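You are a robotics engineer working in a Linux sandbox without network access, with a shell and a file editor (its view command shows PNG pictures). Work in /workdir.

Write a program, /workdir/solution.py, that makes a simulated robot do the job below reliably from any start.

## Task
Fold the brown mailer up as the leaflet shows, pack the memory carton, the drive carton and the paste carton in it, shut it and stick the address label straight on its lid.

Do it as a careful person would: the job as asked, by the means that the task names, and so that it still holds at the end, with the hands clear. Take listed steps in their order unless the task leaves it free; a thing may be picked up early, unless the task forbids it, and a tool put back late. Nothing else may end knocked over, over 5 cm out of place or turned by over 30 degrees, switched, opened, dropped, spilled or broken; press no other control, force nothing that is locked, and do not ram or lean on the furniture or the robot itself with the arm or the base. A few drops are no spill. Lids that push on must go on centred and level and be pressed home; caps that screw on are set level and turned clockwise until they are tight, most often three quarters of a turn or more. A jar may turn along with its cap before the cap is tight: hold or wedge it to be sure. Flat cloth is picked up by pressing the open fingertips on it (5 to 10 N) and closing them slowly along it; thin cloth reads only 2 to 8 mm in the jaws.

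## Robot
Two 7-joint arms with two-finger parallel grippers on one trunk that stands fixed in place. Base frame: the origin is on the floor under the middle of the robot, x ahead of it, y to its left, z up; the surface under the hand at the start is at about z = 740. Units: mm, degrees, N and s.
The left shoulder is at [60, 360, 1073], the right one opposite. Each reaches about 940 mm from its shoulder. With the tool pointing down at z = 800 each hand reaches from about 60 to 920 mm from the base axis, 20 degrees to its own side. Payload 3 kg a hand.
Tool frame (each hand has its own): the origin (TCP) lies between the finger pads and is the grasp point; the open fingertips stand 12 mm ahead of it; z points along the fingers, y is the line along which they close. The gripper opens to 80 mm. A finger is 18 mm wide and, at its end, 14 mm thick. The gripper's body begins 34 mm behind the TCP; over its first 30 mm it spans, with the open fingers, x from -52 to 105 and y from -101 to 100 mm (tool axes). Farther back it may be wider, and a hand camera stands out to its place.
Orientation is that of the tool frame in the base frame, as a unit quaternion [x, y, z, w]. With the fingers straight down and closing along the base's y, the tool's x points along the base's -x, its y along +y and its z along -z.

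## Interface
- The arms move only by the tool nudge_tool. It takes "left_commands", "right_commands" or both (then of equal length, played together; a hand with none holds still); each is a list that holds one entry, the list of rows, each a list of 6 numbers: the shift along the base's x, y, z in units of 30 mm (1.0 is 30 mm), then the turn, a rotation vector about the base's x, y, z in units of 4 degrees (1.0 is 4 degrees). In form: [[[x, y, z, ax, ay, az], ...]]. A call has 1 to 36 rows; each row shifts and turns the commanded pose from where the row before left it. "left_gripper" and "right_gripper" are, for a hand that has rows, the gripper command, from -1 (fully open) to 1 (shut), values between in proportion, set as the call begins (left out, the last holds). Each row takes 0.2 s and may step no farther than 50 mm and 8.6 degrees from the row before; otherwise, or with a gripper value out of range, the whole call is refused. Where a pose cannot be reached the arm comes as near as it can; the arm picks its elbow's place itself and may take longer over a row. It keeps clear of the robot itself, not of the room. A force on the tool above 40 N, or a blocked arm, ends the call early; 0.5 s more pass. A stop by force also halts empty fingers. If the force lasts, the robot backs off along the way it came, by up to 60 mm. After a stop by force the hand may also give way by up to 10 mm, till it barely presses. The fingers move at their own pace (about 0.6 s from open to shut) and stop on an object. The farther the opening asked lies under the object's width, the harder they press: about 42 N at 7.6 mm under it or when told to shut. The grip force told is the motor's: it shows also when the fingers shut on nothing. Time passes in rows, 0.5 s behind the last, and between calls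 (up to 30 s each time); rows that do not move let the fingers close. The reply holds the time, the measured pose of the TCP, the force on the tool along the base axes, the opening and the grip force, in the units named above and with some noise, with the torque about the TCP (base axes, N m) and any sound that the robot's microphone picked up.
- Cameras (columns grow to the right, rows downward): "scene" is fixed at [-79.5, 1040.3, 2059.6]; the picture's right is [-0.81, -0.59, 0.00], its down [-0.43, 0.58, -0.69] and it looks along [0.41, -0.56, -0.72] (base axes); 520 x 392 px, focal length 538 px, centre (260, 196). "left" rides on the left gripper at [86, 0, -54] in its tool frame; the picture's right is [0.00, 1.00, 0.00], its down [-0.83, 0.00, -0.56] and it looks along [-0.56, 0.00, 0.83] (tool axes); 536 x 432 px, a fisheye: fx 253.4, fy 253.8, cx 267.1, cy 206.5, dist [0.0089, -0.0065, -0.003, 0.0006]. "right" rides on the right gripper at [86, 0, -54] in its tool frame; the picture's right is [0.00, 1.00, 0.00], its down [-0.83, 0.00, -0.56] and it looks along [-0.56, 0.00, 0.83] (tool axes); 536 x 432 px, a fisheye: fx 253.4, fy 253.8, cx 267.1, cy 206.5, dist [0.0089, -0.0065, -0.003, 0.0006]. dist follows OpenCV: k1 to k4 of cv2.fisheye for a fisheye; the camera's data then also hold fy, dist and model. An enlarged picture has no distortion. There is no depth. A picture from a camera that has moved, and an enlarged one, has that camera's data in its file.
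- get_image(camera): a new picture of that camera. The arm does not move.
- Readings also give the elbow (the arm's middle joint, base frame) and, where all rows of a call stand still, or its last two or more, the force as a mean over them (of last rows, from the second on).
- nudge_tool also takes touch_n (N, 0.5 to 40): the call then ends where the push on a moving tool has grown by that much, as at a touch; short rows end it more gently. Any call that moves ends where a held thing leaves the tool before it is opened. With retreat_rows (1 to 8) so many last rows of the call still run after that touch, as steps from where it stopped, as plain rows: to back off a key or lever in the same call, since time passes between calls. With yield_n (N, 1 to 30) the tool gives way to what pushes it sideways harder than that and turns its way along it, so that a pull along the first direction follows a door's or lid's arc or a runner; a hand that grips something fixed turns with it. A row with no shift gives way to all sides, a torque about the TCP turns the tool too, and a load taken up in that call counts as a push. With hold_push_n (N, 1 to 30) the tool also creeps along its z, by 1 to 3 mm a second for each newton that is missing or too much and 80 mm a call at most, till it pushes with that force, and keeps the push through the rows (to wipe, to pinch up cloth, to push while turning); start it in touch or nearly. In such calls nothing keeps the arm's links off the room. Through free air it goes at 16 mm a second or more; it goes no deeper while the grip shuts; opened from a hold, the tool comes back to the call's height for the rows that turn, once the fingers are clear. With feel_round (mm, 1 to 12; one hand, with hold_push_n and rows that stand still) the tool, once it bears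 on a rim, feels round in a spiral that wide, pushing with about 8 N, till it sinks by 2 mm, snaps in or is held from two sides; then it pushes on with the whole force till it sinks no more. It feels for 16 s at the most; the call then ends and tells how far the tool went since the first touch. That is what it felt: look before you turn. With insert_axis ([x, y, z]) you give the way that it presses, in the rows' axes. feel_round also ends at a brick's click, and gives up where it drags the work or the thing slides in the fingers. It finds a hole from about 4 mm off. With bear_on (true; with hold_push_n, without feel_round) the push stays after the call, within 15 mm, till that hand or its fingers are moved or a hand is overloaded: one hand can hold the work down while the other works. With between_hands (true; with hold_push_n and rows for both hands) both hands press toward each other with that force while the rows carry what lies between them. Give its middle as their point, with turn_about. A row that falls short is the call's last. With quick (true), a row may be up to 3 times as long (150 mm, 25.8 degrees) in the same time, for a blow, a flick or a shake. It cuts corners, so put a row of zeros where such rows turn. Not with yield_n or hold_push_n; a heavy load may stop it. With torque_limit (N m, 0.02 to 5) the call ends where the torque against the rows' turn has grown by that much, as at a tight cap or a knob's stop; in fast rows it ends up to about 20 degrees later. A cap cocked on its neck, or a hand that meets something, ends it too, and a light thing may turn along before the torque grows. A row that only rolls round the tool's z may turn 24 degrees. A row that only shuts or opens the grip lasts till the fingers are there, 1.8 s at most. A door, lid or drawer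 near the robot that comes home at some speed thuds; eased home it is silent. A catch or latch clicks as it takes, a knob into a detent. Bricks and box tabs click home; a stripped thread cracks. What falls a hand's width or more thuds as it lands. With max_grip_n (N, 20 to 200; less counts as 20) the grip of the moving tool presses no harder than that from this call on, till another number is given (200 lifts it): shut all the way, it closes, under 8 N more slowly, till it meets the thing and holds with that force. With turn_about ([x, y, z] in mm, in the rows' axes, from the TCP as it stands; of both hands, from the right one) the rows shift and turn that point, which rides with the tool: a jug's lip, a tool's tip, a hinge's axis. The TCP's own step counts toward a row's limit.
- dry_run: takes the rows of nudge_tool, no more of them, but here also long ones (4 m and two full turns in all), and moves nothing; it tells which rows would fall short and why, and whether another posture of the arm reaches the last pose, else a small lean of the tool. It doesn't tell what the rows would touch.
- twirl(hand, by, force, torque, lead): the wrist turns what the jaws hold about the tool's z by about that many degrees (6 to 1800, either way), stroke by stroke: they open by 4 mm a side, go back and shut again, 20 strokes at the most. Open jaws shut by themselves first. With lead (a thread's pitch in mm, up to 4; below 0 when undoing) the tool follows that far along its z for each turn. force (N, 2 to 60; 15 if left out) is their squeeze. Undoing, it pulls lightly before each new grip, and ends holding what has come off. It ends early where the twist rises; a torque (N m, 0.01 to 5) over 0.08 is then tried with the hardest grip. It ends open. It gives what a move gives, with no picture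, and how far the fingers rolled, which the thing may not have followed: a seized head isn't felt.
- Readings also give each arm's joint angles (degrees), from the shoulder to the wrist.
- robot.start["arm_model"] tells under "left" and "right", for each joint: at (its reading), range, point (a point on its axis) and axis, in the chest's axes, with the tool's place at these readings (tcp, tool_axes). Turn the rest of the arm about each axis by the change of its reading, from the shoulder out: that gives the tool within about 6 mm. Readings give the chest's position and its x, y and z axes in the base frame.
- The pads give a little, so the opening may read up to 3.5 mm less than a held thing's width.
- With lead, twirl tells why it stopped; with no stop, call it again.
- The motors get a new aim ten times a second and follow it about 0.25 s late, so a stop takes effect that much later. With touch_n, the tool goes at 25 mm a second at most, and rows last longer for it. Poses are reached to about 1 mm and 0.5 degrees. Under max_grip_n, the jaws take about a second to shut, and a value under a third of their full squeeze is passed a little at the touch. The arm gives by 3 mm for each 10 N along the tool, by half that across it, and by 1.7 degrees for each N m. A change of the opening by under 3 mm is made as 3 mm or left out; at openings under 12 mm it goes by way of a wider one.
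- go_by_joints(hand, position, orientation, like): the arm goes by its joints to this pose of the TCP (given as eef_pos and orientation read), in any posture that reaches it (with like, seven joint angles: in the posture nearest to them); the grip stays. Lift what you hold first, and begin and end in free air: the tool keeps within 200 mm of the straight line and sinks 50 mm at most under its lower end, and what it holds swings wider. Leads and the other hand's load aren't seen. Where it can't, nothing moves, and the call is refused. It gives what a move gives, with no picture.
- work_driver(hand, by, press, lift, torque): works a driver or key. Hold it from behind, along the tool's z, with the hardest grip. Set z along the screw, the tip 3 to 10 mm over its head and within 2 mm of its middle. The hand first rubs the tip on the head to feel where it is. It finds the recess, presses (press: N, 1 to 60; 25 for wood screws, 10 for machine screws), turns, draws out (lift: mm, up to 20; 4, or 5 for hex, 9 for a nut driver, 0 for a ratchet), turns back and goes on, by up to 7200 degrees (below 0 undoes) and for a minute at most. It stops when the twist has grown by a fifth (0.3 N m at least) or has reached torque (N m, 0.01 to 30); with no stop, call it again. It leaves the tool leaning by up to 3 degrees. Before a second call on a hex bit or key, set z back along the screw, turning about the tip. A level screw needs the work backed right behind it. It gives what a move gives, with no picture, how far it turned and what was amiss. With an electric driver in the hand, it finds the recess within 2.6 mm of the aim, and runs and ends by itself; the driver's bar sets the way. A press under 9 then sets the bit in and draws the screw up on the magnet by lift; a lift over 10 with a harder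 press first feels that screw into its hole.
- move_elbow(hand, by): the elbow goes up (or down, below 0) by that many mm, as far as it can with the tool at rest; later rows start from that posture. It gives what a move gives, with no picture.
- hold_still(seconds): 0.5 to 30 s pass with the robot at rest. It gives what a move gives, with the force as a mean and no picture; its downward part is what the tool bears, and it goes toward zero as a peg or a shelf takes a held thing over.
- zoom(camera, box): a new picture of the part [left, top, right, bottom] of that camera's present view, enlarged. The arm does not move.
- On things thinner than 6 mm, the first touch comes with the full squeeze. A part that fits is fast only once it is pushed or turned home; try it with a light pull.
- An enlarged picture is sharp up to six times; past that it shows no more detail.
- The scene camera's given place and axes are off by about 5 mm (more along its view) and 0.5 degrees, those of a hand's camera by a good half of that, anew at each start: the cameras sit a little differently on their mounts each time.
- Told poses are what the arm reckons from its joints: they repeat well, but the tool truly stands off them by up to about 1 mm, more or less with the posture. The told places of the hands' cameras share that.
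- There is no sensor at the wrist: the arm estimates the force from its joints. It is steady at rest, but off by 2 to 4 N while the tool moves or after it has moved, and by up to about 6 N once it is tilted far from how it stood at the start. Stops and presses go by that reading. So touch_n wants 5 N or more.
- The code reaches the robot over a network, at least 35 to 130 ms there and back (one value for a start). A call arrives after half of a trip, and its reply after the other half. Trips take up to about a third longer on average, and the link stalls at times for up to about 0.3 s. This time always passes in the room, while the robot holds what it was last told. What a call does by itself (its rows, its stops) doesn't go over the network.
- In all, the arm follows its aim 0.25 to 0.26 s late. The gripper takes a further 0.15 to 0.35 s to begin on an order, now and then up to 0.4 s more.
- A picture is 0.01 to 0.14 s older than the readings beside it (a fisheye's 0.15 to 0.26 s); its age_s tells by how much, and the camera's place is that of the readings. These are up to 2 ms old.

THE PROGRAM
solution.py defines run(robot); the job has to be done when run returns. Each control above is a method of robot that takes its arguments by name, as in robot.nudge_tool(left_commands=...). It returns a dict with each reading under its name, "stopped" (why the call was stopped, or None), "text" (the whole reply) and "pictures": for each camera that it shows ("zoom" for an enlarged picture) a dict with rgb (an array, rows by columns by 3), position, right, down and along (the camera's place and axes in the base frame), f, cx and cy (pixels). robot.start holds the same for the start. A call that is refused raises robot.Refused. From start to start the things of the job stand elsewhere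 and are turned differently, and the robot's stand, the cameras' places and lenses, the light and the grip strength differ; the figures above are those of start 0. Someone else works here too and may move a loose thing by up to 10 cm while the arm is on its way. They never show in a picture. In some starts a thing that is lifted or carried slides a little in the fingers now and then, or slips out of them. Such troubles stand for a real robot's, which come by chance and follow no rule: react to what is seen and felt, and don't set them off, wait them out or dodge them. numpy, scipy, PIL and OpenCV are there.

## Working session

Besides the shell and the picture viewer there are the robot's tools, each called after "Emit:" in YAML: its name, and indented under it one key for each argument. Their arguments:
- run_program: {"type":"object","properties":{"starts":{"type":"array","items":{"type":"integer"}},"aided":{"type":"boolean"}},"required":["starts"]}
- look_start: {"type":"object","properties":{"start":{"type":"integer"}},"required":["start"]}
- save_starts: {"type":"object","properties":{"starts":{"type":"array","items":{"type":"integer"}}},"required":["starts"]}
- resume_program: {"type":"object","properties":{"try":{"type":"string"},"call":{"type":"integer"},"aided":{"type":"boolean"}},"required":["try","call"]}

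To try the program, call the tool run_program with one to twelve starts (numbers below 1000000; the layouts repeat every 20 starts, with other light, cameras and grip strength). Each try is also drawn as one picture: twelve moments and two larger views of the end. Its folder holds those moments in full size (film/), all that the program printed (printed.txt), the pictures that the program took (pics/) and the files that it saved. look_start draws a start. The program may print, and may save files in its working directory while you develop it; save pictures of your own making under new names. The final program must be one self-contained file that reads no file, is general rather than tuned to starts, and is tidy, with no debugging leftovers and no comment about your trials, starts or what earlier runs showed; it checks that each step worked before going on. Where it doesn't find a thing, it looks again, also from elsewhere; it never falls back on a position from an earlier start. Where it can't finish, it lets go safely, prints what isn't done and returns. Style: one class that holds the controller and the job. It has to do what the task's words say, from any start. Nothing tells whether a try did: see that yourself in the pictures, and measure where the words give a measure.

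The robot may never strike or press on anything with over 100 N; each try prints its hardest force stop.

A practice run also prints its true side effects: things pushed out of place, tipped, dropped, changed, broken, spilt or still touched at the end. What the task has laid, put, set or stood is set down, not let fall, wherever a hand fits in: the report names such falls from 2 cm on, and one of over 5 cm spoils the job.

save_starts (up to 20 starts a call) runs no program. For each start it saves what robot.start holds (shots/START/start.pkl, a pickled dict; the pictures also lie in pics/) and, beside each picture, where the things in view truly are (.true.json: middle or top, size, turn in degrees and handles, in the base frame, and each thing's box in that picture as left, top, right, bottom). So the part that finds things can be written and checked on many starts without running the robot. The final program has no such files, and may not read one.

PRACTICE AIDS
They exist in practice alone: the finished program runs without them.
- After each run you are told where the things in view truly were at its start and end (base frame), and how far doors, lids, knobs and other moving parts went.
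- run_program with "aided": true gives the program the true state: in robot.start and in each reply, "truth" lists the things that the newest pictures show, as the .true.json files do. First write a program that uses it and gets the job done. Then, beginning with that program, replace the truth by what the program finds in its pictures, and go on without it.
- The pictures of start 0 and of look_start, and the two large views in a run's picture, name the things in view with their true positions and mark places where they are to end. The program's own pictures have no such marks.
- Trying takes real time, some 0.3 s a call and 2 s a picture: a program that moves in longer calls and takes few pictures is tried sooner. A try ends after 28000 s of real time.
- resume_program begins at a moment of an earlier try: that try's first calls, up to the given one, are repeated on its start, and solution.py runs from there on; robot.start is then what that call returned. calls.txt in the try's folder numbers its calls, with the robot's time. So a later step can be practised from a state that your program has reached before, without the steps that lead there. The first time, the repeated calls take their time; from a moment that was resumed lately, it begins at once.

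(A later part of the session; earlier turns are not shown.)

```bash
cd /workdir; cat dev/lib.py; cat dev/mk.sh
```

```text
import numpy as np, json, pickle
from PIL import Image
from scipy.spatial.transform import Rotation as Rot, Slerp
np.set_printoptions(precision=1, suppress=True, linewidth=200)
L,Rr='left','right'
def V(*a): return np.array(a,float)
def unit(v): v=np.asarray(v,float); return v/np.linalg.norm(v)
def rot(axis,deg): return Rot.from_rotvec(unit(axis)*np.radians(deg)).as_matrix()
X,Y,Z=np.eye(3)
DOWN=np.array([[-1,0,0],[0,1,0],[0,0,-1.]])
def frame(z,x):
    z=unit(z); x=unit(np.asarray(x,float)-z*np.dot(x,z)); return np.column_stack([x,np.cross(z,x),z])
class Dev:
    def __init__(s,robot):
        s.robot=robot; s.r=robot.start; s.T={}; s.n=0; s.moved=(L,Rr)
        s.upd(robot.start)
        s.cmd={h:s.pose(h) for h in (L,Rr)}
    def upd(s,r):
        if 'left_eef_pos' in r: s.r=r
        t=r.get('truth')
        if t:
            for x in (t['things'] if isinstance(t,dict) else t): s.T[x['name'].replace('brown mailer ','')]=x
            s.last=[x['name'].replace('brown mailer ','') for x in (t['things'] if isinstance(t,dict) else t)]
        return r
    def pose(s,h): return np.array(s.r[h+'_eef_pos'],float), Rot.from_quat(s.r[h+'_orientation']).as_matrix()
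    def F(s,h): return np.array(s.r[h+'_contact_force'])
    def ang(s):
        ab=lambda n:''.join(w[0] for w in n.split()).upper()
        m=s.T.get('brown mailer',dict(centre=[],yaw=0,tilt=0))
        return ' '.join(f"{ab(n)}={s.T[n]['now']:.0f}" for n in sorted(s.last) if 'now' in s.T[n] and abs(s.T[n]['now'])>1.6)+f" | M {[int(c) for c in m['centre']]} {m['yaw']:.0f} t{m['tilt']}"
    def log(s,tag=''):
        f=lambda a,n=1:','.join(f'{x:.{n}f}' for x in a)
        print(f"[{s.n}] {tag} t{s.r['time']:.0f}", *[f"{h[0]}({f(s.loc(h))}) F({f(s.M.T@s.F(h),0)}) w{s.r[h+'_grip_width']:.0f} j{f(s.r[h+'_joint angles'][4:6],0)}" for h in s.moved], s.ang() if s.T else '', (s.r['stopped'] or '')[:70], s.extra()[-110:])
    def path(s,left=None,right=None,step=25,turn=6,grip=None,tag='',**kw):
        """lists of (p,R) waypoints, equal length for both hands"""
        W={h:w for h,w in ((L,left),(Rr,right)) if w is not None}
        n=len(next(iter(W.values()))); s.moved=tuple(W)
        rows={h:[] for h in W}; cur={h:s.cmd[h] for h in W}
        for i in range(n):
            d={h:(W[h][i][0]-cur[h][0],Rot.from_matrix(W[h][i][1]@cur[h][1].T).as_rotvec(degrees=True)) for h in W}
            k=max(1,*[int(np.ceil(max(np.linalg.norm(a)/step,np.linalg.norm(b)/turn)-1e-6)) for a,b in d.values()])
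            for h in W:
                rows[h]+=[list(d[h][0]/k/30)+list(d[h][1]/k/4)]*k; cur[h]=W[h][i]
        N=len(next(iter(rows.values())))
        for i in range(0,N,36):
            a={h+'_commands':[rows[h][i:i+36]] for h in W}
            for h,g in (grip or {}).items(): a[h+'_gripper']=float(np.clip(1-g/40,-1,1))
            s.upd(s.robot.nudge_tool(**a,**kw)); s.n+=1
            if s.r['stopped']:
                print('  STOP',s.n,s.r['stopped'][:200])
                break
        for h in W:
            p,R=s.pose(h); err=np.linalg.norm(p-cur[h][0]); short=s.extra(); f=np.linalg.norm(s.F(h))
            ea=Rot.from_matrix(R@cur[h][1].T).magnitude()*57.3
            lost=f<5 and (err>2.5 or ea>2)
            s.cmd[h]=(p,R) if s.r['stopped'] or short or lost else cur[h]
            if not s.r['stopped'] and (short or lost): print('  !!',s.n,h,'err',round(err,1),round(ea,1),short[-90:])
            if short and 'would meet' in short or 'at its end' in short: s.log('short'); raise SystemExit
        if tag: s.log(tag)
        return s.r
    def go(s,left=None,right=None,**kw):
        return s.path([left] if left is not None else None,[right] if right is not None else None,**kw)
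    def pic(s,cam,name=None,box=None):
        r=s.robot.zoom(camera=cam,box=[float(b) for b in box]) if box is not None else s.robot.get_image(camera=cam)
        s.n+=1; s.upd(r); p=next(iter(r['pictures'].values()))
        if name:
            Image.fromarray(np.asarray(p['rgb']).astype(np.uint8)).save(name+'.png'); pickle.dump(p,open(name+'.pkl','wb'))
        return p
    def scene_zoom(s,P,half,name):
        if not hasattr(s,'scene'): s.scene=s.robot.start.get('pictures',{}).get('scene') or s.pic('scene')
        c=s.scene
        d=np.array(P)-c['position']; z=d@c['along']; u=c['cx']+c['f']*(d@c['right'])/z; v=c['cy']+c['f']*(d@c['down'])/z; w=c['f']*half/z
        return s.pic('scene',name,[max(0,u-w),max(0,v-w*.75),min(520,u+w),min(392,v+w*.75)])
    def mailer(s):
        m=s.T['brown mailer']; s.O=V(m['centre'][0],m['centre'][1],740); s.M=rot(Z,m['yaw']+90)
    def dry(s,h,W):
        cur=s.cmd[h]; rows=[]
        for p,R in W:
            rows.append(list((p-cur[0])/30)+list(Rot.from_matrix(R@cur[1].T).as_rotvec(degrees=True)/4)); cur=(p,R)
        return s.robot.dry_run(**{h+'_commands':[rows]})
    def flat(s):
        N={'brown mailer':(0,0),'lid':(179.5,0),'tuck flap':(265,0),'left inner wall':(0,206.7),'right inner wall':(0,-206.7),'left outer wall':(0,132),'right outer wall':(0,-132),'back wall':(90.5,0),'left wall top':(0,169.7),'right wall top':(0,-169.7)}
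        k=[n for n in N if n in s.T]; a=np.array([complex(*N[n]) for n in k]); b=np.array([complex(*s.T[n]['centre'][:2]) for n in k])
        r=np.sum((b-b.mean())*np.conj(a-a.mean())); r/=abs(r); o=b.mean()-r*a.mean()
        s.O=V(o.real,o.imag,740); s.M=rot(Z,np.degrees(np.angle(r))); print('flat',s.O,np.degrees(np.angle(r)))
    def wait(s,t): s.upd(s.robot.hold_still(seconds=t)); s.n+=1
    def P(s,u,v,z): return s.O+s.M@V(u,v,z)
    def tool(s,xdir,tilt=0,zdir=None):
        """tool pointing down, camera side toward xdir (mailer frame); tilt leans the hand toward the camera side"""
        x=s.M@V(*xdir); x=unit(x); z=-Z*np.cos(np.radians(tilt))-x*np.sin(np.radians(tilt))
        return frame(z,x)
    def shift(s,h,d,**kw):
        p,R=s.cmd[h]; return s.go(**{h:(p+np.asarray(d,float),R)},**kw)
    def loc(s,h): return s.M.T@(s.pose(h)[0]-s.O)
    def extra(s):
        keep=[l for l in s.r['text'].split('\n') if not any(l.startswith(k) for k in ('time','left_','right_','chest','left joints','right joints'))]
        return ' / '.join(k for k in keep if not k.startswith(("stopped","stops so far")))[:400]
    def bear(s,h,n=15):
        s.upd(s.robot.nudge_tool(**{h+'_commands':[[[0]*6]*5]},hold_push_n=n,bear_on=True)); s.n+=1; s.cmd[h]=s.pose(h); s.moved=(h,); s.log('bear')
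    def feel(s,h,d,force,step=1.5,far=20):
        d=unit(d); f0=s.F(h)
        for i in range(int(far/step)):
            s.shift(h,d*step)
            if -(s.F(h)-f0)@d>force: return True
        return False

    def p(s,h,W,**kw): return s.path(**{h:W},**kw)
def r2(a,x,y):
    t=np.radians(a); return V(x*np.cos(t)-y*np.sin(t),x*np.sin(t)+y*np.cos(t))
HAND={1:L,-1:Rr}
TH=1.35
def fw_pose(d,sd,a,r=57,v=65,lean=15):
    """hand on side sd gripping the front wall standing at angle a"""
    E=r2(a,r,0); return d.P(-56.5-E[0],sd*v,TH+E[1]), rot(d.M@Y,a-90)@d.tool((0,sd,0),lean)
def chain_edge(a,rel,depth):
    I=V(98,TH)+r2(a,68.3,0)+r2(a+rel/2,6.8,0); ab=a+rel
    return I+(r2(ab,67.4,-TH)-V(0,depth) if ab<90 else r2(ab,67.4-depth,-TH))
def jaw(d,sd,g,v,z,lean,u=0):
    """body along v; (v,z) is the outer finger's pad edge"""
    c=V(v,z)+r2(90-lean,12,g/2); return d.P(u,sd*c[0],c[1]),rot(d.M@X,-sd*lean)@d.tool((-1,0,0))
def iw_pt(a,b,rho):
    return V(98,TH)+r2(a,68.3,0)+r2(a+(b-a)*.75,6.8,0)+r2(b,rho,-TH)
def hold_iw(d,sd,a,b,rho):
    c=V(98,TH)+r2(a,68.3,0)+r2(a+(b-a)*.75,6.8,0)+r2(b,rho,0)
    return d.P(0,sd*c[0],c[1]),rot(d.M@X,-sd*(90-b))@d.tool((-1,0,0))
#!/bin/bash
cd /workdir/dev; cat lib.py steps.py $1 > ../solution.py
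```

```bash
cd /workdir; cat dev/steps.py
```

```text
def pin(d,h,u,v,lean=0,sd=1,over=7):
    R=d.tool((0,sd,0) if sd else (1,0,0),lean); low=2.7+9*np.sin(np.radians(lean))
    return lambda z:(d.P(u,v,low+(z if z else -over))-12*R[:,2],R)
def planar(d,h):
    p,R=d.pose(h); return (p+12*R[:,2])*V(1,1,0),np.degrees(np.arctan2(R[1,1],R[0,1]))
def attach(d,h): d.att=(h,*planar(d,h),d.O.copy(),d.M.copy())
def follow(d):
    h,p0,y0,O,M=d.att; p,y=planar(d,h); Q=rot(Z,y-y0); d.O=p+Q@(O-p0); d.M=Q@M
def where(d): return f"est {d.O[0]:.1f} {d.O[1]:.1f} {np.degrees(np.arctan2(d.M[1,0],d.M[0,0]))-90:.1f}"
def push(d,h,axis,force,W,tag='',grip=None):
    """rows through the poses W, keeping a push along axis"""
    rows=[]; cur=W[0]
    for p,R in W[1:]:
        rows.append(list((p-cur[0])/30)+list(Rot.from_matrix(R@cur[1].T).as_rotvec(degrees=True)/4)); cur=(p,R)
    d.upd(d.robot.nudge_tool(**{h+'_commands':[rows]},**({} if grip is None else {h+'_gripper':1-grip/40}),hold_push_n=force,insert_axis=[float(x) for x in axis])); d.n+=1; d.moved=(h,)
    f=-d.F(h)@axis; d.cmd[h]=(d.pose(h)[0]+axis*max(f,0)*.35,W[-1][1])
    if tag or d.r['stopped']: d.log(tag)
    return f
def hold_wing(d,a,w,phi=0,rho=47,cam=-1,sd=-1,bend=0):
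    e0=V(np.cos(np.radians(a)),0,np.sin(np.radians(a))); a=a+bend; e1=V(np.cos(np.radians(a)),0,np.sin(np.radians(a))); n=V(-e1[2],0,e1[0])
    wd=np.cos(np.radians(w))*sd*Y+np.sin(np.radians(w))*n
    p=V(56.5,sd*87.5,TH)+68*e0+66*e1+rho*wd; c,s=np.cos(np.radians(phi)),np.sin(np.radians(phi))
    return d.P(*p),d.M@frame(-(c*wd+s*e1),cam*(c*e1-s*wd))
def flap(d,hinge,out,r,xdir,lean=0,drift=0):
    """poses of a shut hand whose tip edge lies o under the free edge of a flap standing at angle a"""
    out=V(*out,0); side=abs(out@V(*xdir))>.5; slope=0 if side else 15
    def pose(a,o=0,gap=0,up=0):
        R=d.tool(xdir,np.interp(a,[50,100],[0,lean])); E=r2(a,r,-TH)-r2(max(a,90+slope),o,0)
        p=V(*hinge,TH+E[1]+up)+out*(E[0]+gap+(8 if side else 12.5))+Y*(drift if o else 0)
        return d.P(*p)-12*R[:,2],R
    pose.r=r; pose.out=out
    return pose
def edge_axis(d,pose,a): return -d.M@pose.out*np.cos(np.radians(a))-Z*np.sin(np.radians(a))
def edge_start(d,h,pose,force=9):
    axis=lambda a:edge_axis(d,pose,a)
    d.p(h,[pose(0,0,-14,6)],step=30); d.p(h,[pose(0,0,-14)],step=3)
    dz=pose.dz=d.pose(h)[0][2]-pose(0,0,0,2.7)[0][2]
    d.p(h,[pose(0,0,-14,6),pose(0,0,6,6)],step=10)
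    for attempt in range(3):
        if not pinned(d): repin(d)
        up=dz+.65; f=0
        low=pose(0,0,6,up); d.p(h,[pose(0,0,6,up+2),low,low],step=8)
        e=d.pose(h)[0][2]-low[0][2]
        if abs(e)>.8: d.shift(h,-Z*e*.5)
        f1=push(d,h,axis(0),force,[low]*7); e3=d.pose(h)[0][2]-low[0][2]; follow(d)
        print(f'dz{dz:.1f} e{e:.1f},{e3:.1f} F{f1:.0f} r{(pose(0)[0]-d.pose(h)[0])@axis(0):.1f}')
        if not d.r['stopped']: f=push(d,h,axis(20),force,[pose(a) for a in (0,1.5,4,7,10,14,18,22,26,30,34,38,42,42,42)],'lift'); follow(d)
        z=d.loc(h)[2]-8; p,R=d.pose(h); d.p(h,[(p-axis(0)*7+3*Z,d.cmd[h][1]),pose(0,0,0,z*.8+4),pose(0,0,7,z*.4+4)],step=25); d.cmd[h]=d.pose(h)[0],d.cmd[h][1]; follow(d)
        if f>3.5: break
    else: raise SystemExit
def edge_fold(d,h,pose,top,dwell=0,press=0):
    axis=lambda a:edge_axis(d,pose,a)
    low=pose(0,.01,5,pose.dz+2.5); d.p(h,[low],step=20)
    f=push(d,h,axis(0),8,[low]*8)
    f=push(d,h,axis(10),8,[pose(a,10) for a in (9,12,16,21,27,33,39,45,51,57)],'lift2'); follow(d)
    d.p(h,[pose(a,11) for a in list(range(70,top,8))+[top]],step=13,tag=None if press else 'arc')
    if press: push(d,h,axis(60),press,[d.cmd[h]]*16,'press')
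    if dwell: d.wait(dwell)
    d.p(h,[pose(a,11) for a in np.linspace(top,top*.5,4)[1:]]+[pose(top*.5,1,12,15)],step=28,tag='free'); follow(d)
def hop(d,h,pose,z=100,grip=None,down=25):
    p,R=d.cmd[h]; top=740+12+z; up=lambda q:V(q[0],q[1],max(q[2],top))
    if p[2]<top-1: d.p(h,[(up(p),R)],step=45)
    d.p(h,[(up(pose[0]),pose[1])],step=48,turn=8.5,grip=None if grip is None else {h:grip})
    if pose[0][2]<top-1: d.p(h,[pose],step=down)
def edge_lift(d,h,pose,top,force=9,dwell=0,z=100):
    if not pinned(d): repin(d)
    hop(d,h,pose(0,0,-14,z),z,0); edge_start(d,h,pose,force); edge_fold(d,h,pose,top,dwell)
def pinned(d): return d.r[d.att[0]+'_grip_width']<20 or d.F(d.att[0])[2]>15
def repin(d,force=25):
    h=d.att[0]
    for _ in range(2):
        c=d.cmd[h][0] if _ else d.pose(h)[0]; c=c+(d.F(h)-force*Z)*V(.4,.4,.36); R=d.cmd[h][1]
        if not _: d.cmd[h]=d.pose(h); R=d.pose(h)[1]
        d.p(h,[(c,R)],step=4,tag='repin' if _ else None); d.cmd[h]=(c,R)
def set_pin(d,h,A,force=25):
    d.p(h,[A(4)],step=30); d.p(h,[A(0)],step=4); d.cmd[h]=A(0); c=A(0)[0]+(d.F(h)-force*Z)*V(.4,.4,.36); d.p(h,[(c,A(0)[1])],step=3,tag='pin'); d.cmd[h]=(c,A(0)[1]); attach(d,h)
def back_ear(d,sd): return flap(d,(86,sd*95.2),(0,sd),53.3,(0,sd,0),8)
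def wing_flap(d,sd): return flap(d,(191,sd*87),(0,sd),60,(0,sd,0),8)
def front_flap(d,sd): return flap(d,(-56.5,sd*22),(-1,0),69,(0,sd,0),10,sd*58)
def inner_flap(d,sd): return flap(d,(0,sd*169.7),(0,sd),70.8,(-1,0,0))
def front_ear(d,sd):
    W=HAND[sd]
    hop(d,W,ear_pose(d,sd,-32,50),100,50,down=30)
    d.p(W,[ear_pose(d,sd,e,50) for e in range(-10,125,12)],step=20)
    d.p(W,[ear_nip(d,sd,20)]*3,grip={W:20},step=8,tag='nip')
    d.wait(3)
    d.p(W,[ear_pose(d,sd,122,50),ear_pose(d,sd,100,50),ear_pose(d,sd,85,50),ear_pose(d,sd,85,50,90)],grip={W:50},step=20,tag='rest')
def away(d,h,sd): hop(d,h,(d.P(30,sd*270,160),d.tool((0,sd,0))),110)
def put_pin(d,h,A,z=100):
    d.cmd[h]=(d.pose(h)[0],d.cmd[h][1]); hop(d,h,A(z),z,80); set_pin(d,h,A)
def unpin(d,z=100):
    h=d.att[0]; follow(d); d.shift(h,Z*(z+d.pose(h)[0][2]-d.cmd[h][0][2]),step=35)
def raise_front(d,sd):
    W,H=HAND[sd],HAND[-sd]; A=pin(d,H,60,-sd*38,20,-sd,over=8); fw=front_flap(d,sd)
    d.go(**{H:A(70),W:fw(0,0,-14,90)},grip={H:80,W:0},step=48,turn=8.5)
    set_pin(d,H,A); edge_start(d,W,fw,10)
    unpin(d,10); set_pin(d,H,pin(d,H,120,-sd*42,18,-sd,over=9))
    edge_fold(d,W,fw,134,3,26)
def grab_front(d,sd,a=87):
    H=HAND[sd]
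    hop(d,H,fw_pose(d,sd,a,125),110,44)
    d.p(H,[fw_pose(d,sd,a)],step=25)
    d.p(H,[fw_pose(d,sd,a)],grip={H:0},tag='front'); attach(d,H)
def release(d,h,g=44,back=65):
    d.p(h,[d.cmd[h]]*2,grip={h:g}); d.shift(h,-d.cmd[h][1][:,2]*back,step=35)
def move_blank(d,sd,O,heading):
    H=HAND[sd]; O0,M0=d.O.copy(),d.M.copy(); turn=(heading-np.degrees(np.arctan2(M0[1,0],M0[0,0]))+180)%360-180; W=[]
    p,R=d.cmd[H]
    for t in np.linspace(0,1,8)[1:]:
        Q=rot(Z,turn*t); W.append((O0+(O-O0)*t+Q@(p-O0)+Z*(1 if t<1 else 0),Q@R))
    d.p(H,W,step=12,turn=4,tag='moved'); follow(d); print(where(d))
def lift_back(d):
    W=Rr
    unpin(d); put_pin(d,L,pin(d,L,0,200,5,over=11))
    hop(d,W,hold_wing(d,0,62,0,95),100,44)
    d.p(W,[hold_wing(d,0,62)],step=20)
    d.p(W,[hold_wing(d,0,62)],grip={W:0},tag='grasp')
    wf=lambda a:np.interp(a,[0,80],[62,0])
    d.p(W,[hold_wing(d,a,wf(a),bend=min(5,a/2)) for a in (5,10,15,20,28,36,44,52,60,68,76,84,91)],step=25,turn=8.5,tag='carry')
    d.wait(3)
def regrip_lid(d):
    W=Rr
    d.p(W,[hold_wing(d,a,np.interp(a,[44,85],[25,0]),bend=2) for a in (84,76,68,60,52,44)],step=28,turn=8.5,tag='down')
    d.p(W,[d.cmd[W]]*3,grip={W:76},tag='rest')
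    d.p(W,[hold_lid(d,-1,42,2,15,124,76),hold_lid(d,-1,42,2,34,104,88),hold_lid(d,-1,42,2)],step=20,turn=8,tag='at corner')
    d.p(W,[d.cmd[W]]*2,grip={W:0},tag='corner')
    if d.r['right_grip_width']<1.5: raise SystemExit
    d.p(W,[hold_lid(d,-1,a,np.interp(a,[42,60],[2,10])) for a in (48,56,64,72,80,88)],step=25,turn=8.5,tag='up')
    push(d,W,-Z,9,[d.cmd[W]]*8,"seated")
    unpin(d,40); attach(d,W); d.pic('scene'); d.log('unpinned')
def hold_lid(d,sd,a,bend,phi=36,v=74,r=93,back=0):
    e0=V(np.cos(np.radians(a)),0,np.sin(np.radians(a))); a=a+bend; e1=V(np.cos(np.radians(a)),0,np.sin(np.radians(a))); wd=sd*Y
    c,s=np.cos(np.radians(phi)),np.sin(np.radians(phi)); z=-(c*wd+s*e1)
    return d.P(*(V(56.5,sd*v,TH)+68*e0+r*e1-z*(back+12))),d.M@frame(z,s*wd-c*e1)
def nod(q): return q[0],q[1]@rot(Y,-8)
def grip_iw(d,sd,a,b,rho=52):
    c=V(98,TH)+r2(a,68.3,0)+r2(a+(b-a)*.25,6.8,0)+r2(b,rho,0)
    return nod((d.P(0,sd*c[0],c[1]),rot(d.M@X,-sd*(90-b))@d.tool((-1,0,0))))
def lift_side(d,sd):
    W=HAND[sd]; J=lambda g,v,z,lean:nod(jaw(d,sd,g,v,z,lean,-6)); G=lambda a,b,rho=52:grip_iw(d,sd,a,b,rho)
    iw=inner_flap(d,sd); hop(d,W,iw(0,0,-14,30),30,0); edge_start(d,W,iw,8); edge_fold(d,W,iw,112,1)
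    d.p(W,[J(45,230,90,22)],grip={W:45},step=30); d.p(W,[J(45,205,24,22),G(2,66)],step=15,tag='insert')
    d.p(W,[G(2,66)]*2,grip={W:20}); d.p(W,[G(2,66)]*2,grip={W:0},tag='grasp')
    d.p(W,[G(a,b) for a,b in ((12,74),(24,82),(35,90),(50,99))],step=12,tag='carry50')
    d.p(W,[G(a,b) for a,b in ((60,104),(70,109),(80,113),(90,116))],step=12,tag='carry')
    d.wait(3.5)
    d.p(W,[G(75,108),G(60,100),G(50,95)],step=15)
    d.p(W,[G(50,95)]*3,grip={W:58})
    d.p(W,[G(50,95,100)],step=25,tag='rest')
def straddle(d,sd):
    W=HAND[sd]; J=lambda g,v,z,lean:nod(jaw(d,sd,g,v,z,lean,-6))
    d.p(W,[J(58,240,120,35),J(58,215,50,45)],step=30)
    d.p(W,[J(58,150,38,45)],step=12,tag='s1')
    d.p(W,[J(58,124,44,42),J(58,110,50,34)],step=10,tag='s2')
    d.p(W,[J(58,100,55,25),J(58,98.5,52,12)],step=8,tag='s3')
    d.p(W,[J(40,98.5,46,5),J(40,98.5,37,0)],grip={W:40},step=8,tag='s5')
    d.p(W,[J(24,99,34,0)],grip={W:24},step=8,tag='s6')
    d.p(W,[J(9,99.4,33,0)]*4,grip={W:0},tag='pinch'); print(d.extra())
def news(d):
    names=[l.split(':')[0] for l in d.r['text'].split('\n')]; seen=d.__dict__.setdefault('seen',set())
    new=[l[:120] for l,n in zip(d.r['text'].split('\n'),names) if n not in seen or 'click' in l]; first=not seen; seen.update(names)
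    if new and not first: print('    NEW',new)
def seat(d,sd):
    W=HAND[sd]
    push(d,W,-Z,20,[d.cmd[W]]*7,'seat'); news(d)
    p,R=d.pose(W); d.cmd[W]=p,R
    d.p(W,[(p-Z*6,R)]+[(p-Z*9,R)]*4,grip={W:12.5},tag='open13'); news(d)
    d.p(W,[d.cmd[W]]*3,grip={W:30},tag='open30'); news(d)
    d.p(W,[(d.pose(W)[0]+Z*6,R)],step=4,tag='eased'); news(d)
    return d.T[('left' if sd>0 else 'right')+' inner wall']['now']+d.T[('left' if sd>0 else 'right')+' wall top']['now']>170
def palm(d,sd):
    W=HAND[sd]; J=lambda g,v,z,lean:nod(jaw(d,sd,g,v,z,lean,-6))
    d.p(W,[J(32,99.4,33,5),J(32,99.4,32,10),J(32,99.4,32,10)],grip={W:32},step=8,tag='open32')
    push(d,W,-Z,22,[J(32,99.4,32,l) for l in (10,10,10,10,10,10,8,6,4,2,0,0,0,0)],'palm'); news(d)
    z=d.loc(W)[2]-12
    d.p(W,[J(26,99.4,z+2.5,0)]*2,step=6,grip={W:26})
    d.p(W,[J(9,99.4,z+3,0)]*7,grip={W:0},step=4,tag='pinch2'); news(d)
def leave_wall(d,sd):
    W=HAND[sd]; d.p(W,[d.cmd[W]]*3,grip={W:40},tag='open'); news(d); d.shift(W,V(0,0,70),tag='up')
def swap_lid(d):
    hop(d,L,hold_lid(d,1,87,8,back=70),150,50)
    d.p(L,[hold_lid(d,1,87,8)],step=20)
    d.p(L,[hold_lid(d,1,87,8)]*2,grip={L:0},tag='left corner')
    d.p(Rr,[d.cmd[Rr]]*2,grip={Rr:44})
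    d.p(L,[hold_lid(d,1,87,2)],step=5); push(d,L,-Z,9,[d.cmd[L]]*8,'seated'); attach(d,L)
    A=hold_lid(d,-1,87,2,v=122,r=74); B=A[0]+d.M@X*40,A[1]
    d.p(Rr,[hold_lid(d,-1,87,2,v=105,r=100),A,B,B,B],step=15,tag='unfold')
    d.p(Rr,[A,hold_lid(d,-1,87,2,v=122,r=74,back=60)],step=25,tag='off')
def ear_pose(d,sd,e,g,z=40):
    c=r2(e,38,-TH); R=d.tool((0,sd,0),12)
    return d.P(-59.5+c[1]+np.interp(e,[75,105],[-18,0])-g/2,sd*(95+c[0]+9),z)-12*R[:,2],R
def ear_nip(d,sd,g):
    R=rot(d.M@Y,-3)@d.tool((0,sd,0),12); return d.P(-60+g/2-1.3,sd*69,40)-12*R[:,2],R
def lay(R,g,side,point,normal):
    """pose whose fingertip (side +-1, or 0 for both when shut) bears on the plane through point"""
    x,y,z=R.T; c=point+normal*(9*abs(x@normal)+(7 if side else 14)*abs(y@normal))
    return c-12*z-side*(g/2+7)*y,R
def pack(d,name,v,lean=0):
    c=d.T[name]; a=np.radians(c['yaw']); x=V(np.cos(a),np.sin(a),0); w=c['size'][1]; top=c['size'][2]
    if x@V(-1,-.6,0)<0: x=-x
    R=frame(-Z,x)@rot(Y,-5); A=V(*c['centre'][:2],740+top-8)-12*R[:,2]
    hop(d,Rr,(A+Z*30,R),95,w+24); d.p(Rr,[(A,R)],step=12); f0=d.F(Rr)
    d.p(Rr,[(A,R)]*3,grip={Rr:0},max_grip_n=20,tag='gripped')
    Q=d.tool((-1,0,0))@rot(Y,-5); Q=rot(d.M@X,lean)@Q; B=d.P(-1,v,27.5)-12*Q[:,2]
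    gate=d.P(-25,-260,112),Q
    hop(d,Rr,gate,95); d.p(Rr,[(d.P(-25,v,112),Q),(d.P(-4,v,112),Q)],step=35); d.wait(.6); d.log('above')
    d.p(Rr,[(B+Z*55,Q),(B+Z*10,Q)],step=20); d.p(Rr,[(B,Q)],step=5,tag='down')
    d.p(Rr,[(B,Q)]*2,grip={Rr:w+5},max_grip_n=200,tag='open'); d.p(Rr,[(B+Z*55,Q),(d.P(-25,v,112),Q)],step=30)
    d.pic(Rr,name[:3]); c=d.T[name]; print(name,d.M.T@(V(*c['centre'])-d.O),c['yaw'],c['tilt']); d.p(Rr,[gate],step=48)
def wing_pose(d,sd,w,dist=38,r=66,gap=0):
    t=np.radians(15); R=d.M@frame(V(0,-sd*np.cos(t),-np.sin(t)),-Z); w=np.radians(w)
    m=V(np.cos(w),sd*np.sin(w),0); wd=V(-np.sin(w),sd*np.cos(w),0)
    return lay(R,0,0,d.P(*(V(56.5,sd*87,69.35+r)+wd*dist+m*(TH+gap))),d.M@m)
def fold_wing(d,sd,top=160):
    W=HAND[sd]
    d.p(W,[wing_pose(d,sd,0,90,gap=12)],step=40,turn=8.5,grip={W:0},tag='beside')
    d.p(W,[wing_pose(d,sd,0,gap=12)]+[wing_pose(d,sd,w) for w in range(0,91,15)],step=20,tag='w90')
    d.p(W,[wing_pose(d,sd,w) for w in np.linspace(90,top,6)[1:]],step=12,tag='top'); d.wait(2)
    d.p(W,[wing_pose(d,sd,w) for w in (140,120,100,85)]+[wing_pose(d,sd,85,gap=50)],step=25,tag='rest')
def lid_axes(a):
    a=np.radians(a); return V(-np.cos(a),0,np.sin(a)),V(np.sin(a),0,np.cos(a))
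def ridge(a): return V(56.5,0,69.35)+109.5*lid_axes(a)[0]
def fork_R(d,lean): return rot(d.M@Y,lean)@d.tool((0,1,0))
def tuck_pose(d,tau,lean,g,s=50,gap=0,v=14):
    t,m=lid_axes(90-tau); R=fork_R(d,lean); side=np.sign(R[:,1]@d.M@-X)
    return lay(R,g,side,d.P(*(ridge(90)+s*t+(TH+gap)*m+Y*v)),d.M@m)
def fork(d,a,h,g,lean=47,v=14):
    """jaws astride the ridge of lid and tuck, which is h deep in them; the rear fingertip lies on the lid"""
    e,n=lid_axes(a); R=fork_R(d,lean+a-90); front=R[:,1]*np.sign(R[:,1]@d.M@-X)
    return d.P(*(ridge(a)-h/np.cos(np.radians(lean))*e+TH*n+Y*v))+front*g/2-12*R[:,2],R
def posture(d,h,pose,like):
    d.upd(d.robot.go_by_joints(hand=h,position=list(pose[0]),orientation=list(Rot.from_matrix(pose[1]).as_quat()),like=like)); d.n+=1; d.cmd[h]=d.pose(h); d.moved=(h,); d.log('posture'); print(d.r[h+'_joint angles'])
def take_corner(d):
    C=lambda back=0:hold_lid(d,1,90,0,back=back)
    d.p(L,[C(80)],grip={L:50},step=40,turn=8); d.p(L,[C()],step=20); d.p(L,[C()]*3,grip={L:0},tag='corner')
    push(d,L,-Z,9,[d.cmd[L]]*8,'seated'); attach(d,L)
def hold_tuck(d,tau,back=0,sink=0):
    p,R=hold_lid(d,-1,90,0,15,68,151,back); Q=rot(d.M@Y,-tau); c=d.P(*ridge(90)); return c+Q@(p-c)-Z*sink+d.M@X*min(tau/8,3),Q@R
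def take_tuck(d):
    d.p(Rr,[hold_tuck(d,0,70)],grip={Rr:40},step=30); d.p(Rr,[hold_tuck(d,0)],step=20); d.p(Rr,[hold_tuck(d,0)]*3,grip={Rr:0},tag='tuck held')
    release(d,L,44,80); push(d,Rr,-Z,9,[d.cmd[Rr]]*8,'seated')
def take_fork(d,g=64,lean=52):
    T=lambda tau,gap=0:tuck_pose(d,tau,lean,g,43,gap)
    hop(d,L,T(75,70),270,g)
    d.p(Rr,[hold_tuck(d,t,sink=.5) for t in np.linspace(0,75,9)],step=12,turn=6,tag='rolled')
    d.p(L,[T(75,15)],step=20); d.p(L,[T(75,1)],step=6,tag='on tuck')
    d.p(Rr,[d.cmd[Rr]]*3,grip={Rr:13}); d.cmd[Rr]=d.pose(Rr); d.shift(Rr,-d.cmd[Rr][1][:,2]*75,step=20,tag='off')
    d.p(L,[T(t) for t in (82,88,95,102)]+[fork(d,90,38,g,lean)],step=6,tag='forked')
def close_lid(d,g=64,lean=52):
    d.p(L,[fork(d,a,38,g,lean) for a in (82,74,66,58,50)],step=10,turn=4,tag='a50')
    d.p(L,[fork(d,48,38,54,lean)]*3,grip={L:54},tag='narrow')
    d.p(L,[fork(d,a,38,54,lean) for a in (42,36,31,27)],step=8,turn=4,tag='a27')
    if d.r['stopped'] or d.F(L)[2]>11: return
    d.pic(L,'entry')
    d.p(L,[fork(d,26.5,38,67,lean),fork(d,26,38,80,lean),fork(d,26,38,80,lean)],grip={L:80},tag='wide')
    def down(a):
        e,n=lid_axes(a); R=fork_R(d,np.interp(a,[5,26],[0,lean-64])); return d.P(*(ridge(a)-62*e+TH*n+14*Y))+40*R[:,1]*np.sign(R[:,1]@d.M@-X)-12*R[:,2],R
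    d.p(L,[down(a) for a in (21,16,10,5,2)],step=4,tag='down'); news(d)
    if d.r['stopped']: return
    d.shift(L,Z*40,tag='lifted'); d.wait(2); d.log()
    R=d.tool((0,1,0)); d.p(L,[(d.P(-36,0,120),R)],grip={L:0}); d.p(L,[(d.P(-36,0,88),R)],step=8)
    push(d,L,-Z,15,[d.cmd[L]]*8,'press'); news(d); d.cmd[L]=d.pose(L); d.shift(L,Z*80,tag='shut'); d.wait(5); d.log()
    return d.T['lid']['now']>80
def slant(f,tip,pitch):
    t=np.radians(pitch); z=f*np.cos(t)-Z*np.sin(t); return tip-12*z,frame(z,np.cross(f,Z))
def take_label(d):
    l=d.T['address label']; a=np.radians(l['yaw']+90); f=V(np.cos(a),np.sin(a),0); end=V(*l['centre'])-42.5*f
    A=lambda fwd,up:slant(f,end+f*fwd+Z*up,40); j5=125 if a<0 else -125
    posture(d,L,A(-50,130),[0,25,0,135,j5,30,-70 if j5>0 else -110])
    d.p(L,[A(-25,12)],grip={L:50},step=25); d.p(L,[A(17.5,12)],step=10,tag='in')
    d.p(L,[d.cmd[L]]*5,grip={L:0},tag='grip')
    d.p(L,[A(20,25),A(28,50),A(34,70)],step=6); d.p(L,[A(10,140)],step=25,tag='peeled'); d.pic(L,'peeled'); print(d.T['address label'])
def lab(d,name,cam=L):
    d.pic(cam,name); l=d.T['address label']; print(name,d.M.T@(V(*l['centre'])-d.O),l['yaw'],l['tilt'],l['foot_top_z'])
def dab(d,u,v,up,lean=50):
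    R=d.tool((1,0,0),lean); return d.P(u,v,70.2+up)-12*R[:,2]-9*R[:,0]*(lean>0),R
def stick_label(d,v=-18,pitch=50):
    def A(a3,a2,up=0):
        E=V(44,70.4+up)+r2(180-a3,28.3,0)+r2(180-a2,28.3,0)+r2(180-pitch,19.5,0); return slant(d.M@X,d.P(E[0],v,E[1]),pitch)
    posture(d,L,A(pitch,pitch,110),[45,19,-8,140,-110,22,-120])
    d.p(L,[A(pitch+5,pitch+3,15)],step=20)
    d.p(Rr,[(d.P(170,-230,190),d.tool((1,-.3,0),20)),(d.P(170,v,190),d.tool((1,0,0),20))],grip={Rr:80},step=40,turn=8.5,tag='behind'); lab(d,'l0',Rr)
    d.p(L,[A(pitch+5,pitch+3)]+[A(pitch-3*t,pitch-2*t) for t in np.linspace(0,pitch/3,6)],step=5,tag='touch')
    d.p(L,[A(0,8),A(0,0)],step=3,tag='laid'); lab(d,'l1',Rr)
    d.p(Rr,[dab(d,70,v,45),dab(d,30,v,14),dab(d,9,v,3)],grip={Rr:0},step=15); push(d,Rr,-Z,12,[d.cmd[Rr]]*7,'held'); news(d); lab(d,'l2')
    p,R=d.cmd[L]; y=R[:,1]*np.sign(R[2,1])
    d.p(L,[(p+y*3,R),(p+y*7,R),(p+y*7,R)],grip={L:14},tag='open'); lab(d,'l3')
    for k in range(3): d.shift(L,-d.M@X*7,step=2,tag='back'); news(d); lab(d,f'l{4+k}')
    d.shift(L,-d.M@X*30+Z*10,step=6,tag='back38'); lab(d,'l7')
    d.shift(L,Z*60+d.M@Y*200,tag='up',step=40)
    d.cmd[Rr]=d.pose(Rr); d.shift(Rr,Z*30); d.p(Rr,[dab(d,30,v,40,0)],turn=8); lab(d,'l8',Rr)
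    for u in (31,2,-27):
        d.p(Rr,[dab(d,u,v,20,0),dab(d,u,v,2,0)],step=8); push(d,Rr,-Z,10,[d.cmd[Rr]]*6,'dab'); news(d); d.cmd[Rr]=d.pose(Rr); d.shift(Rr,Z*20)
    d.shift(Rr,Z*100,tag='done'); lab(d,'l9',Rr); print(d.T['address label'])
```

```bash
cd /workdir; for f in dev/e30.py dev/e31.py dev/e32.py dev/e33.py dev/e34.py dev/e35.py; do echo "#### $f"; cat $f; done
```

```text
#### dev/e30.py
def run(robot):
    d=Dev(robot); d.flat()
    raise_front(d,-1)
    unpin(d); grab_front(d,-1,86); move_blank(d,-1,V(480,75,740),0)
    front_ear(d,1); release(d,Rr); away(d,Rr,-1)
    grab_front(d,1,86); front_ear(d,-1); release(d,L); away(d,L,1)
    put_pin(d,Rr,pin(d,Rr,100,-58,10,-1,over=10))
    edge_lift(d,L,back_ear(d,1),150,dwell=3)
    unpin(d); away(d,Rr,-1)
    put_pin(d,L,pin(d,L,135,58,10,1,over=10))
    edge_lift(d,Rr,back_ear(d,-1),150,dwell=3)
    edge_lift(d,Rr,wing_flap(d,-1),105,dwell=2)
    lift_back(d); regrip_lid(d)
    lift_side(d,1); print('CALL',d.n); straddle(d,1); palm(d,1)
    W=L; d.p(W,[d.cmd[W]]*3,grip={W:40}); d.shift(W,V(0,0,70),tag='up'); d.pic(W,'a'); d.log('look')
#### dev/e31.py
def run(robot):
    d=Dev(robot); d.O=V(481.3,74.5,740); d.M=rot(Z,0.3); attach(d,Rr); d.wait(.5); news(d)
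    if not seat(d,1):
        palm(d,1)
        if not seat(d,1): return
    leave_wall(d,1); d.pic(L,'a')
    d.mailer(); swap_lid(d); d.pic('scene','s')
    lift_side(d,-1); print('CALL',d.n); straddle(d,-1); news(d)
    if not seat(d,-1): palm(d,-1); seat(d,-1)
    leave_wall(d,-1)
    release(d,L,50,70); d.pic(Rr,'b'); d.log('end'); d.wait(5); d.log()
#### dev/e32.py
def label_pose(d,fwd,up,pitch,sg=-1):
    l=d.lab; a=np.radians(l['yaw']+90); f=V(np.cos(a),np.sin(a),0); t=np.radians(pitch); z=f*np.cos(t)-Z*np.sin(t)
    return V(*l['centre'])+f*(fwd-42.5)+Z*up-12*z,frame(z,sg*np.cross(Z,f))
def label_test(d):
    d.flat(); d.lab=l=d.T['address label']; c=V(*l['centre'])
    d.p(L,[(c+V(60,0,150),DOWN)],step=45); d.pic(L,'top'); d.pic(L,'topz',[168,60,368,260])
    p,R=label_pose(d,-60,70,42); j5=125 if l['yaw']+90<0 else -125
    d.upd(d.robot.go_by_joints(hand=L,position=list(p),orientation=list(Rot.from_matrix(R).as_quat()),like=[0,25,0,135,j5,30,-70 if j5>0 else -110])); d.n+=1; d.cmd[L]=d.pose(L); d.moved=(L,); d.log('flip'); print(d.r['left_joint angles'])
    d.p(L,[label_pose(d,-25,0,42)],grip={L:36},step=15,tag='before'); d.pic(L,'before'); d.scene_zoom(c,110,'sb')
    d.p(L,[label_pose(d,14,0,42)],step=8,tag='in'); d.pic(L,'in')
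    d.p(L,[d.cmd[L]]*5,grip={L:0},tag='grip'); d.pic(L,'grip'); print(d.T['address label'])
    d.p(L,[label_pose(d,14,12,42)],step=4,tag='up12'); d.pic(L,'up12'); print(d.T['address label'])
    d.p(L,[label_pose(d,24,35,42)],step=4,tag='up35'); d.pic(L,'up35'); print(d.T['address label']); d.scene_zoom(c,110,'s35')
    d.p(L,[label_pose(d,34,65,42)],step=5,tag='up65'); d.pic(L,'up65'); print(d.T['address label'])
    d.p(L,[label_pose(d,20,110,42)],step=8,tag='up110'); d.pic(L,'up110'); print(d.T['address label']); d.scene_zoom(c+Z*80,110,'s110')
def run(robot):
    d=Dev(robot)
    if robot.start['time']<1: return label_test(d)
    d.O=V(484,73,740); d.M=np.eye(3); d.wait(.5); news(d)
    for n,c,s,y in (('memory carton',(384,-212),(85,46,16),17),('drive carton',(577,-258),(98,40,16),14),('paste carton',(723,-181),(90,28,17),47)): d.T[n]=dict(centre=[*c,748],size=s,yaw=y)
    d.p(L,[(d.P(40,260,230),d.tool((0,1,0),45))],step=40,turn=8)
    d.p(Rr,[(d.P(-25,-100,130),d.cmd[Rr][1]),(d.P(-25,-260,130),d.cmd[Rr][1])],step=45); posture(d,Rr,(d.P(-25,-260,150),DOWN),[10,20,10,140,0,20,25])
    pack(d,'memory carton',43,6); pack(d,'drive carton',-46,-6); pack(d,'paste carton',-3)
    print('CALL',d.n); d.mailer(); take_corner(d); d.p(Rr,[(d.P(0,-260,150),d.tool((0,-1,0),45))],step=40,turn=8.5); fold_wing(d,-1); take_tuck(d); fold_wing(d,1); print('CALL',d.n); take_fork(d); d.pic('scene','fork'); print('CALL',d.n); close_lid(d); d.pic(L,'end')
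#### dev/e33.py
def run(robot):
    d=Dev(robot); d.O=V(483,73,740); d.M=np.eye(3); d.T['address label']=dict(centre=[685,341,815],yaw=-119); d.wait(.5); news(d)
    take_fork(d)
    d.p(Rr,[(d.P(0,-230,170),d.tool((0,-1,0),60))],grip={Rr:80},step=40,turn=8.5)
    if not close_lid(d): d.pic(L,'end'); return
    print('CALL',d.n); d.mailer(); d.shift(L,Z*60)
    take_label(d); d.p(Rr,[(d.P(0,-130,130),d.tool((0,-1,0),45))],step=40,turn=8.5); print('CALL',d.n); stick_label(d)
#### dev/e34.py
def run(robot):
    d=Dev(robot); d.O=V(475,73,740); d.M=np.eye(3); d.wait(.5); news(d)
    d.p(Rr,[(d.P(0,-330,200),d.tool((0,-1,0),45))],step=40,turn=8.5)
    stick_label(d)
#### dev/e35.py
def run(robot):
    d=Dev(robot); d.O=V(0,0,740); d.M=np.eye(3); out=[]
    def snap(h,name):
        p=d.pic(h); Image.fromarray(np.asarray(p['rgb']).astype(np.uint8)).save(name+'.png')
        out.append((name,h,{k:v for k,v in p.items() if k!='rgb'},{k:v for k,v in d.r.items() if k.startswith(('left','right'))}))
    d.go((V(480,200,1080),d.tool((-1,0,0),-15)),(V(480,-200,1080),d.tool((-1,0,0),-15)),step=48,turn=8.5); snap(L,'a_l'); snap(Rr,'a_r')
    c=V(*d.T['brown mailer']['centre'][:2],0)
    d.go((c+V(50,170,990),d.tool((0,1,0))),(c+V(50,-170,990),d.tool((0,-1,0))),step=48,turn=8.5); snap(L,'b_l'); snap(Rr,'b_r')
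    d.go((c+V(130,150,960),d.tool((1,1,0))),(c+V(130,-150,960),d.tool((1,-1,0))),step=48,turn=8.5); snap(L,'c_l'); snap(Rr,'c_r')
    l=d.T['address label']; a=np.radians(l['yaw']+90); f=V(np.cos(a),np.sin(a),0)
    d.go((V(*l['centre'])+V(0,0,110),d.tool(-f)),(V(480,-250,960),DOWN),step=48,turn=8.5); snap(L,'label')
    d.go((V(450,400,1050),DOWN),step=48,turn=8.5)
    for n in ('memory','drive','paste'):
        t=d.T[n+' carton']; a=np.radians(t['yaw']); x=V(np.cos(a),np.sin(a),0)
        if x@V(-1,-.6,0)<0: x=-x
        try: d.go(right=(V(min(t['centre'][0],790),t['centre'][1],830),frame(-Z,x)@rot(Y,-5)),step=48,turn=8.5)
        except SystemExit: pass
        snap(Rr,n)
    pickle.dump((out,d.T),open('data.pkl','wb'))
```

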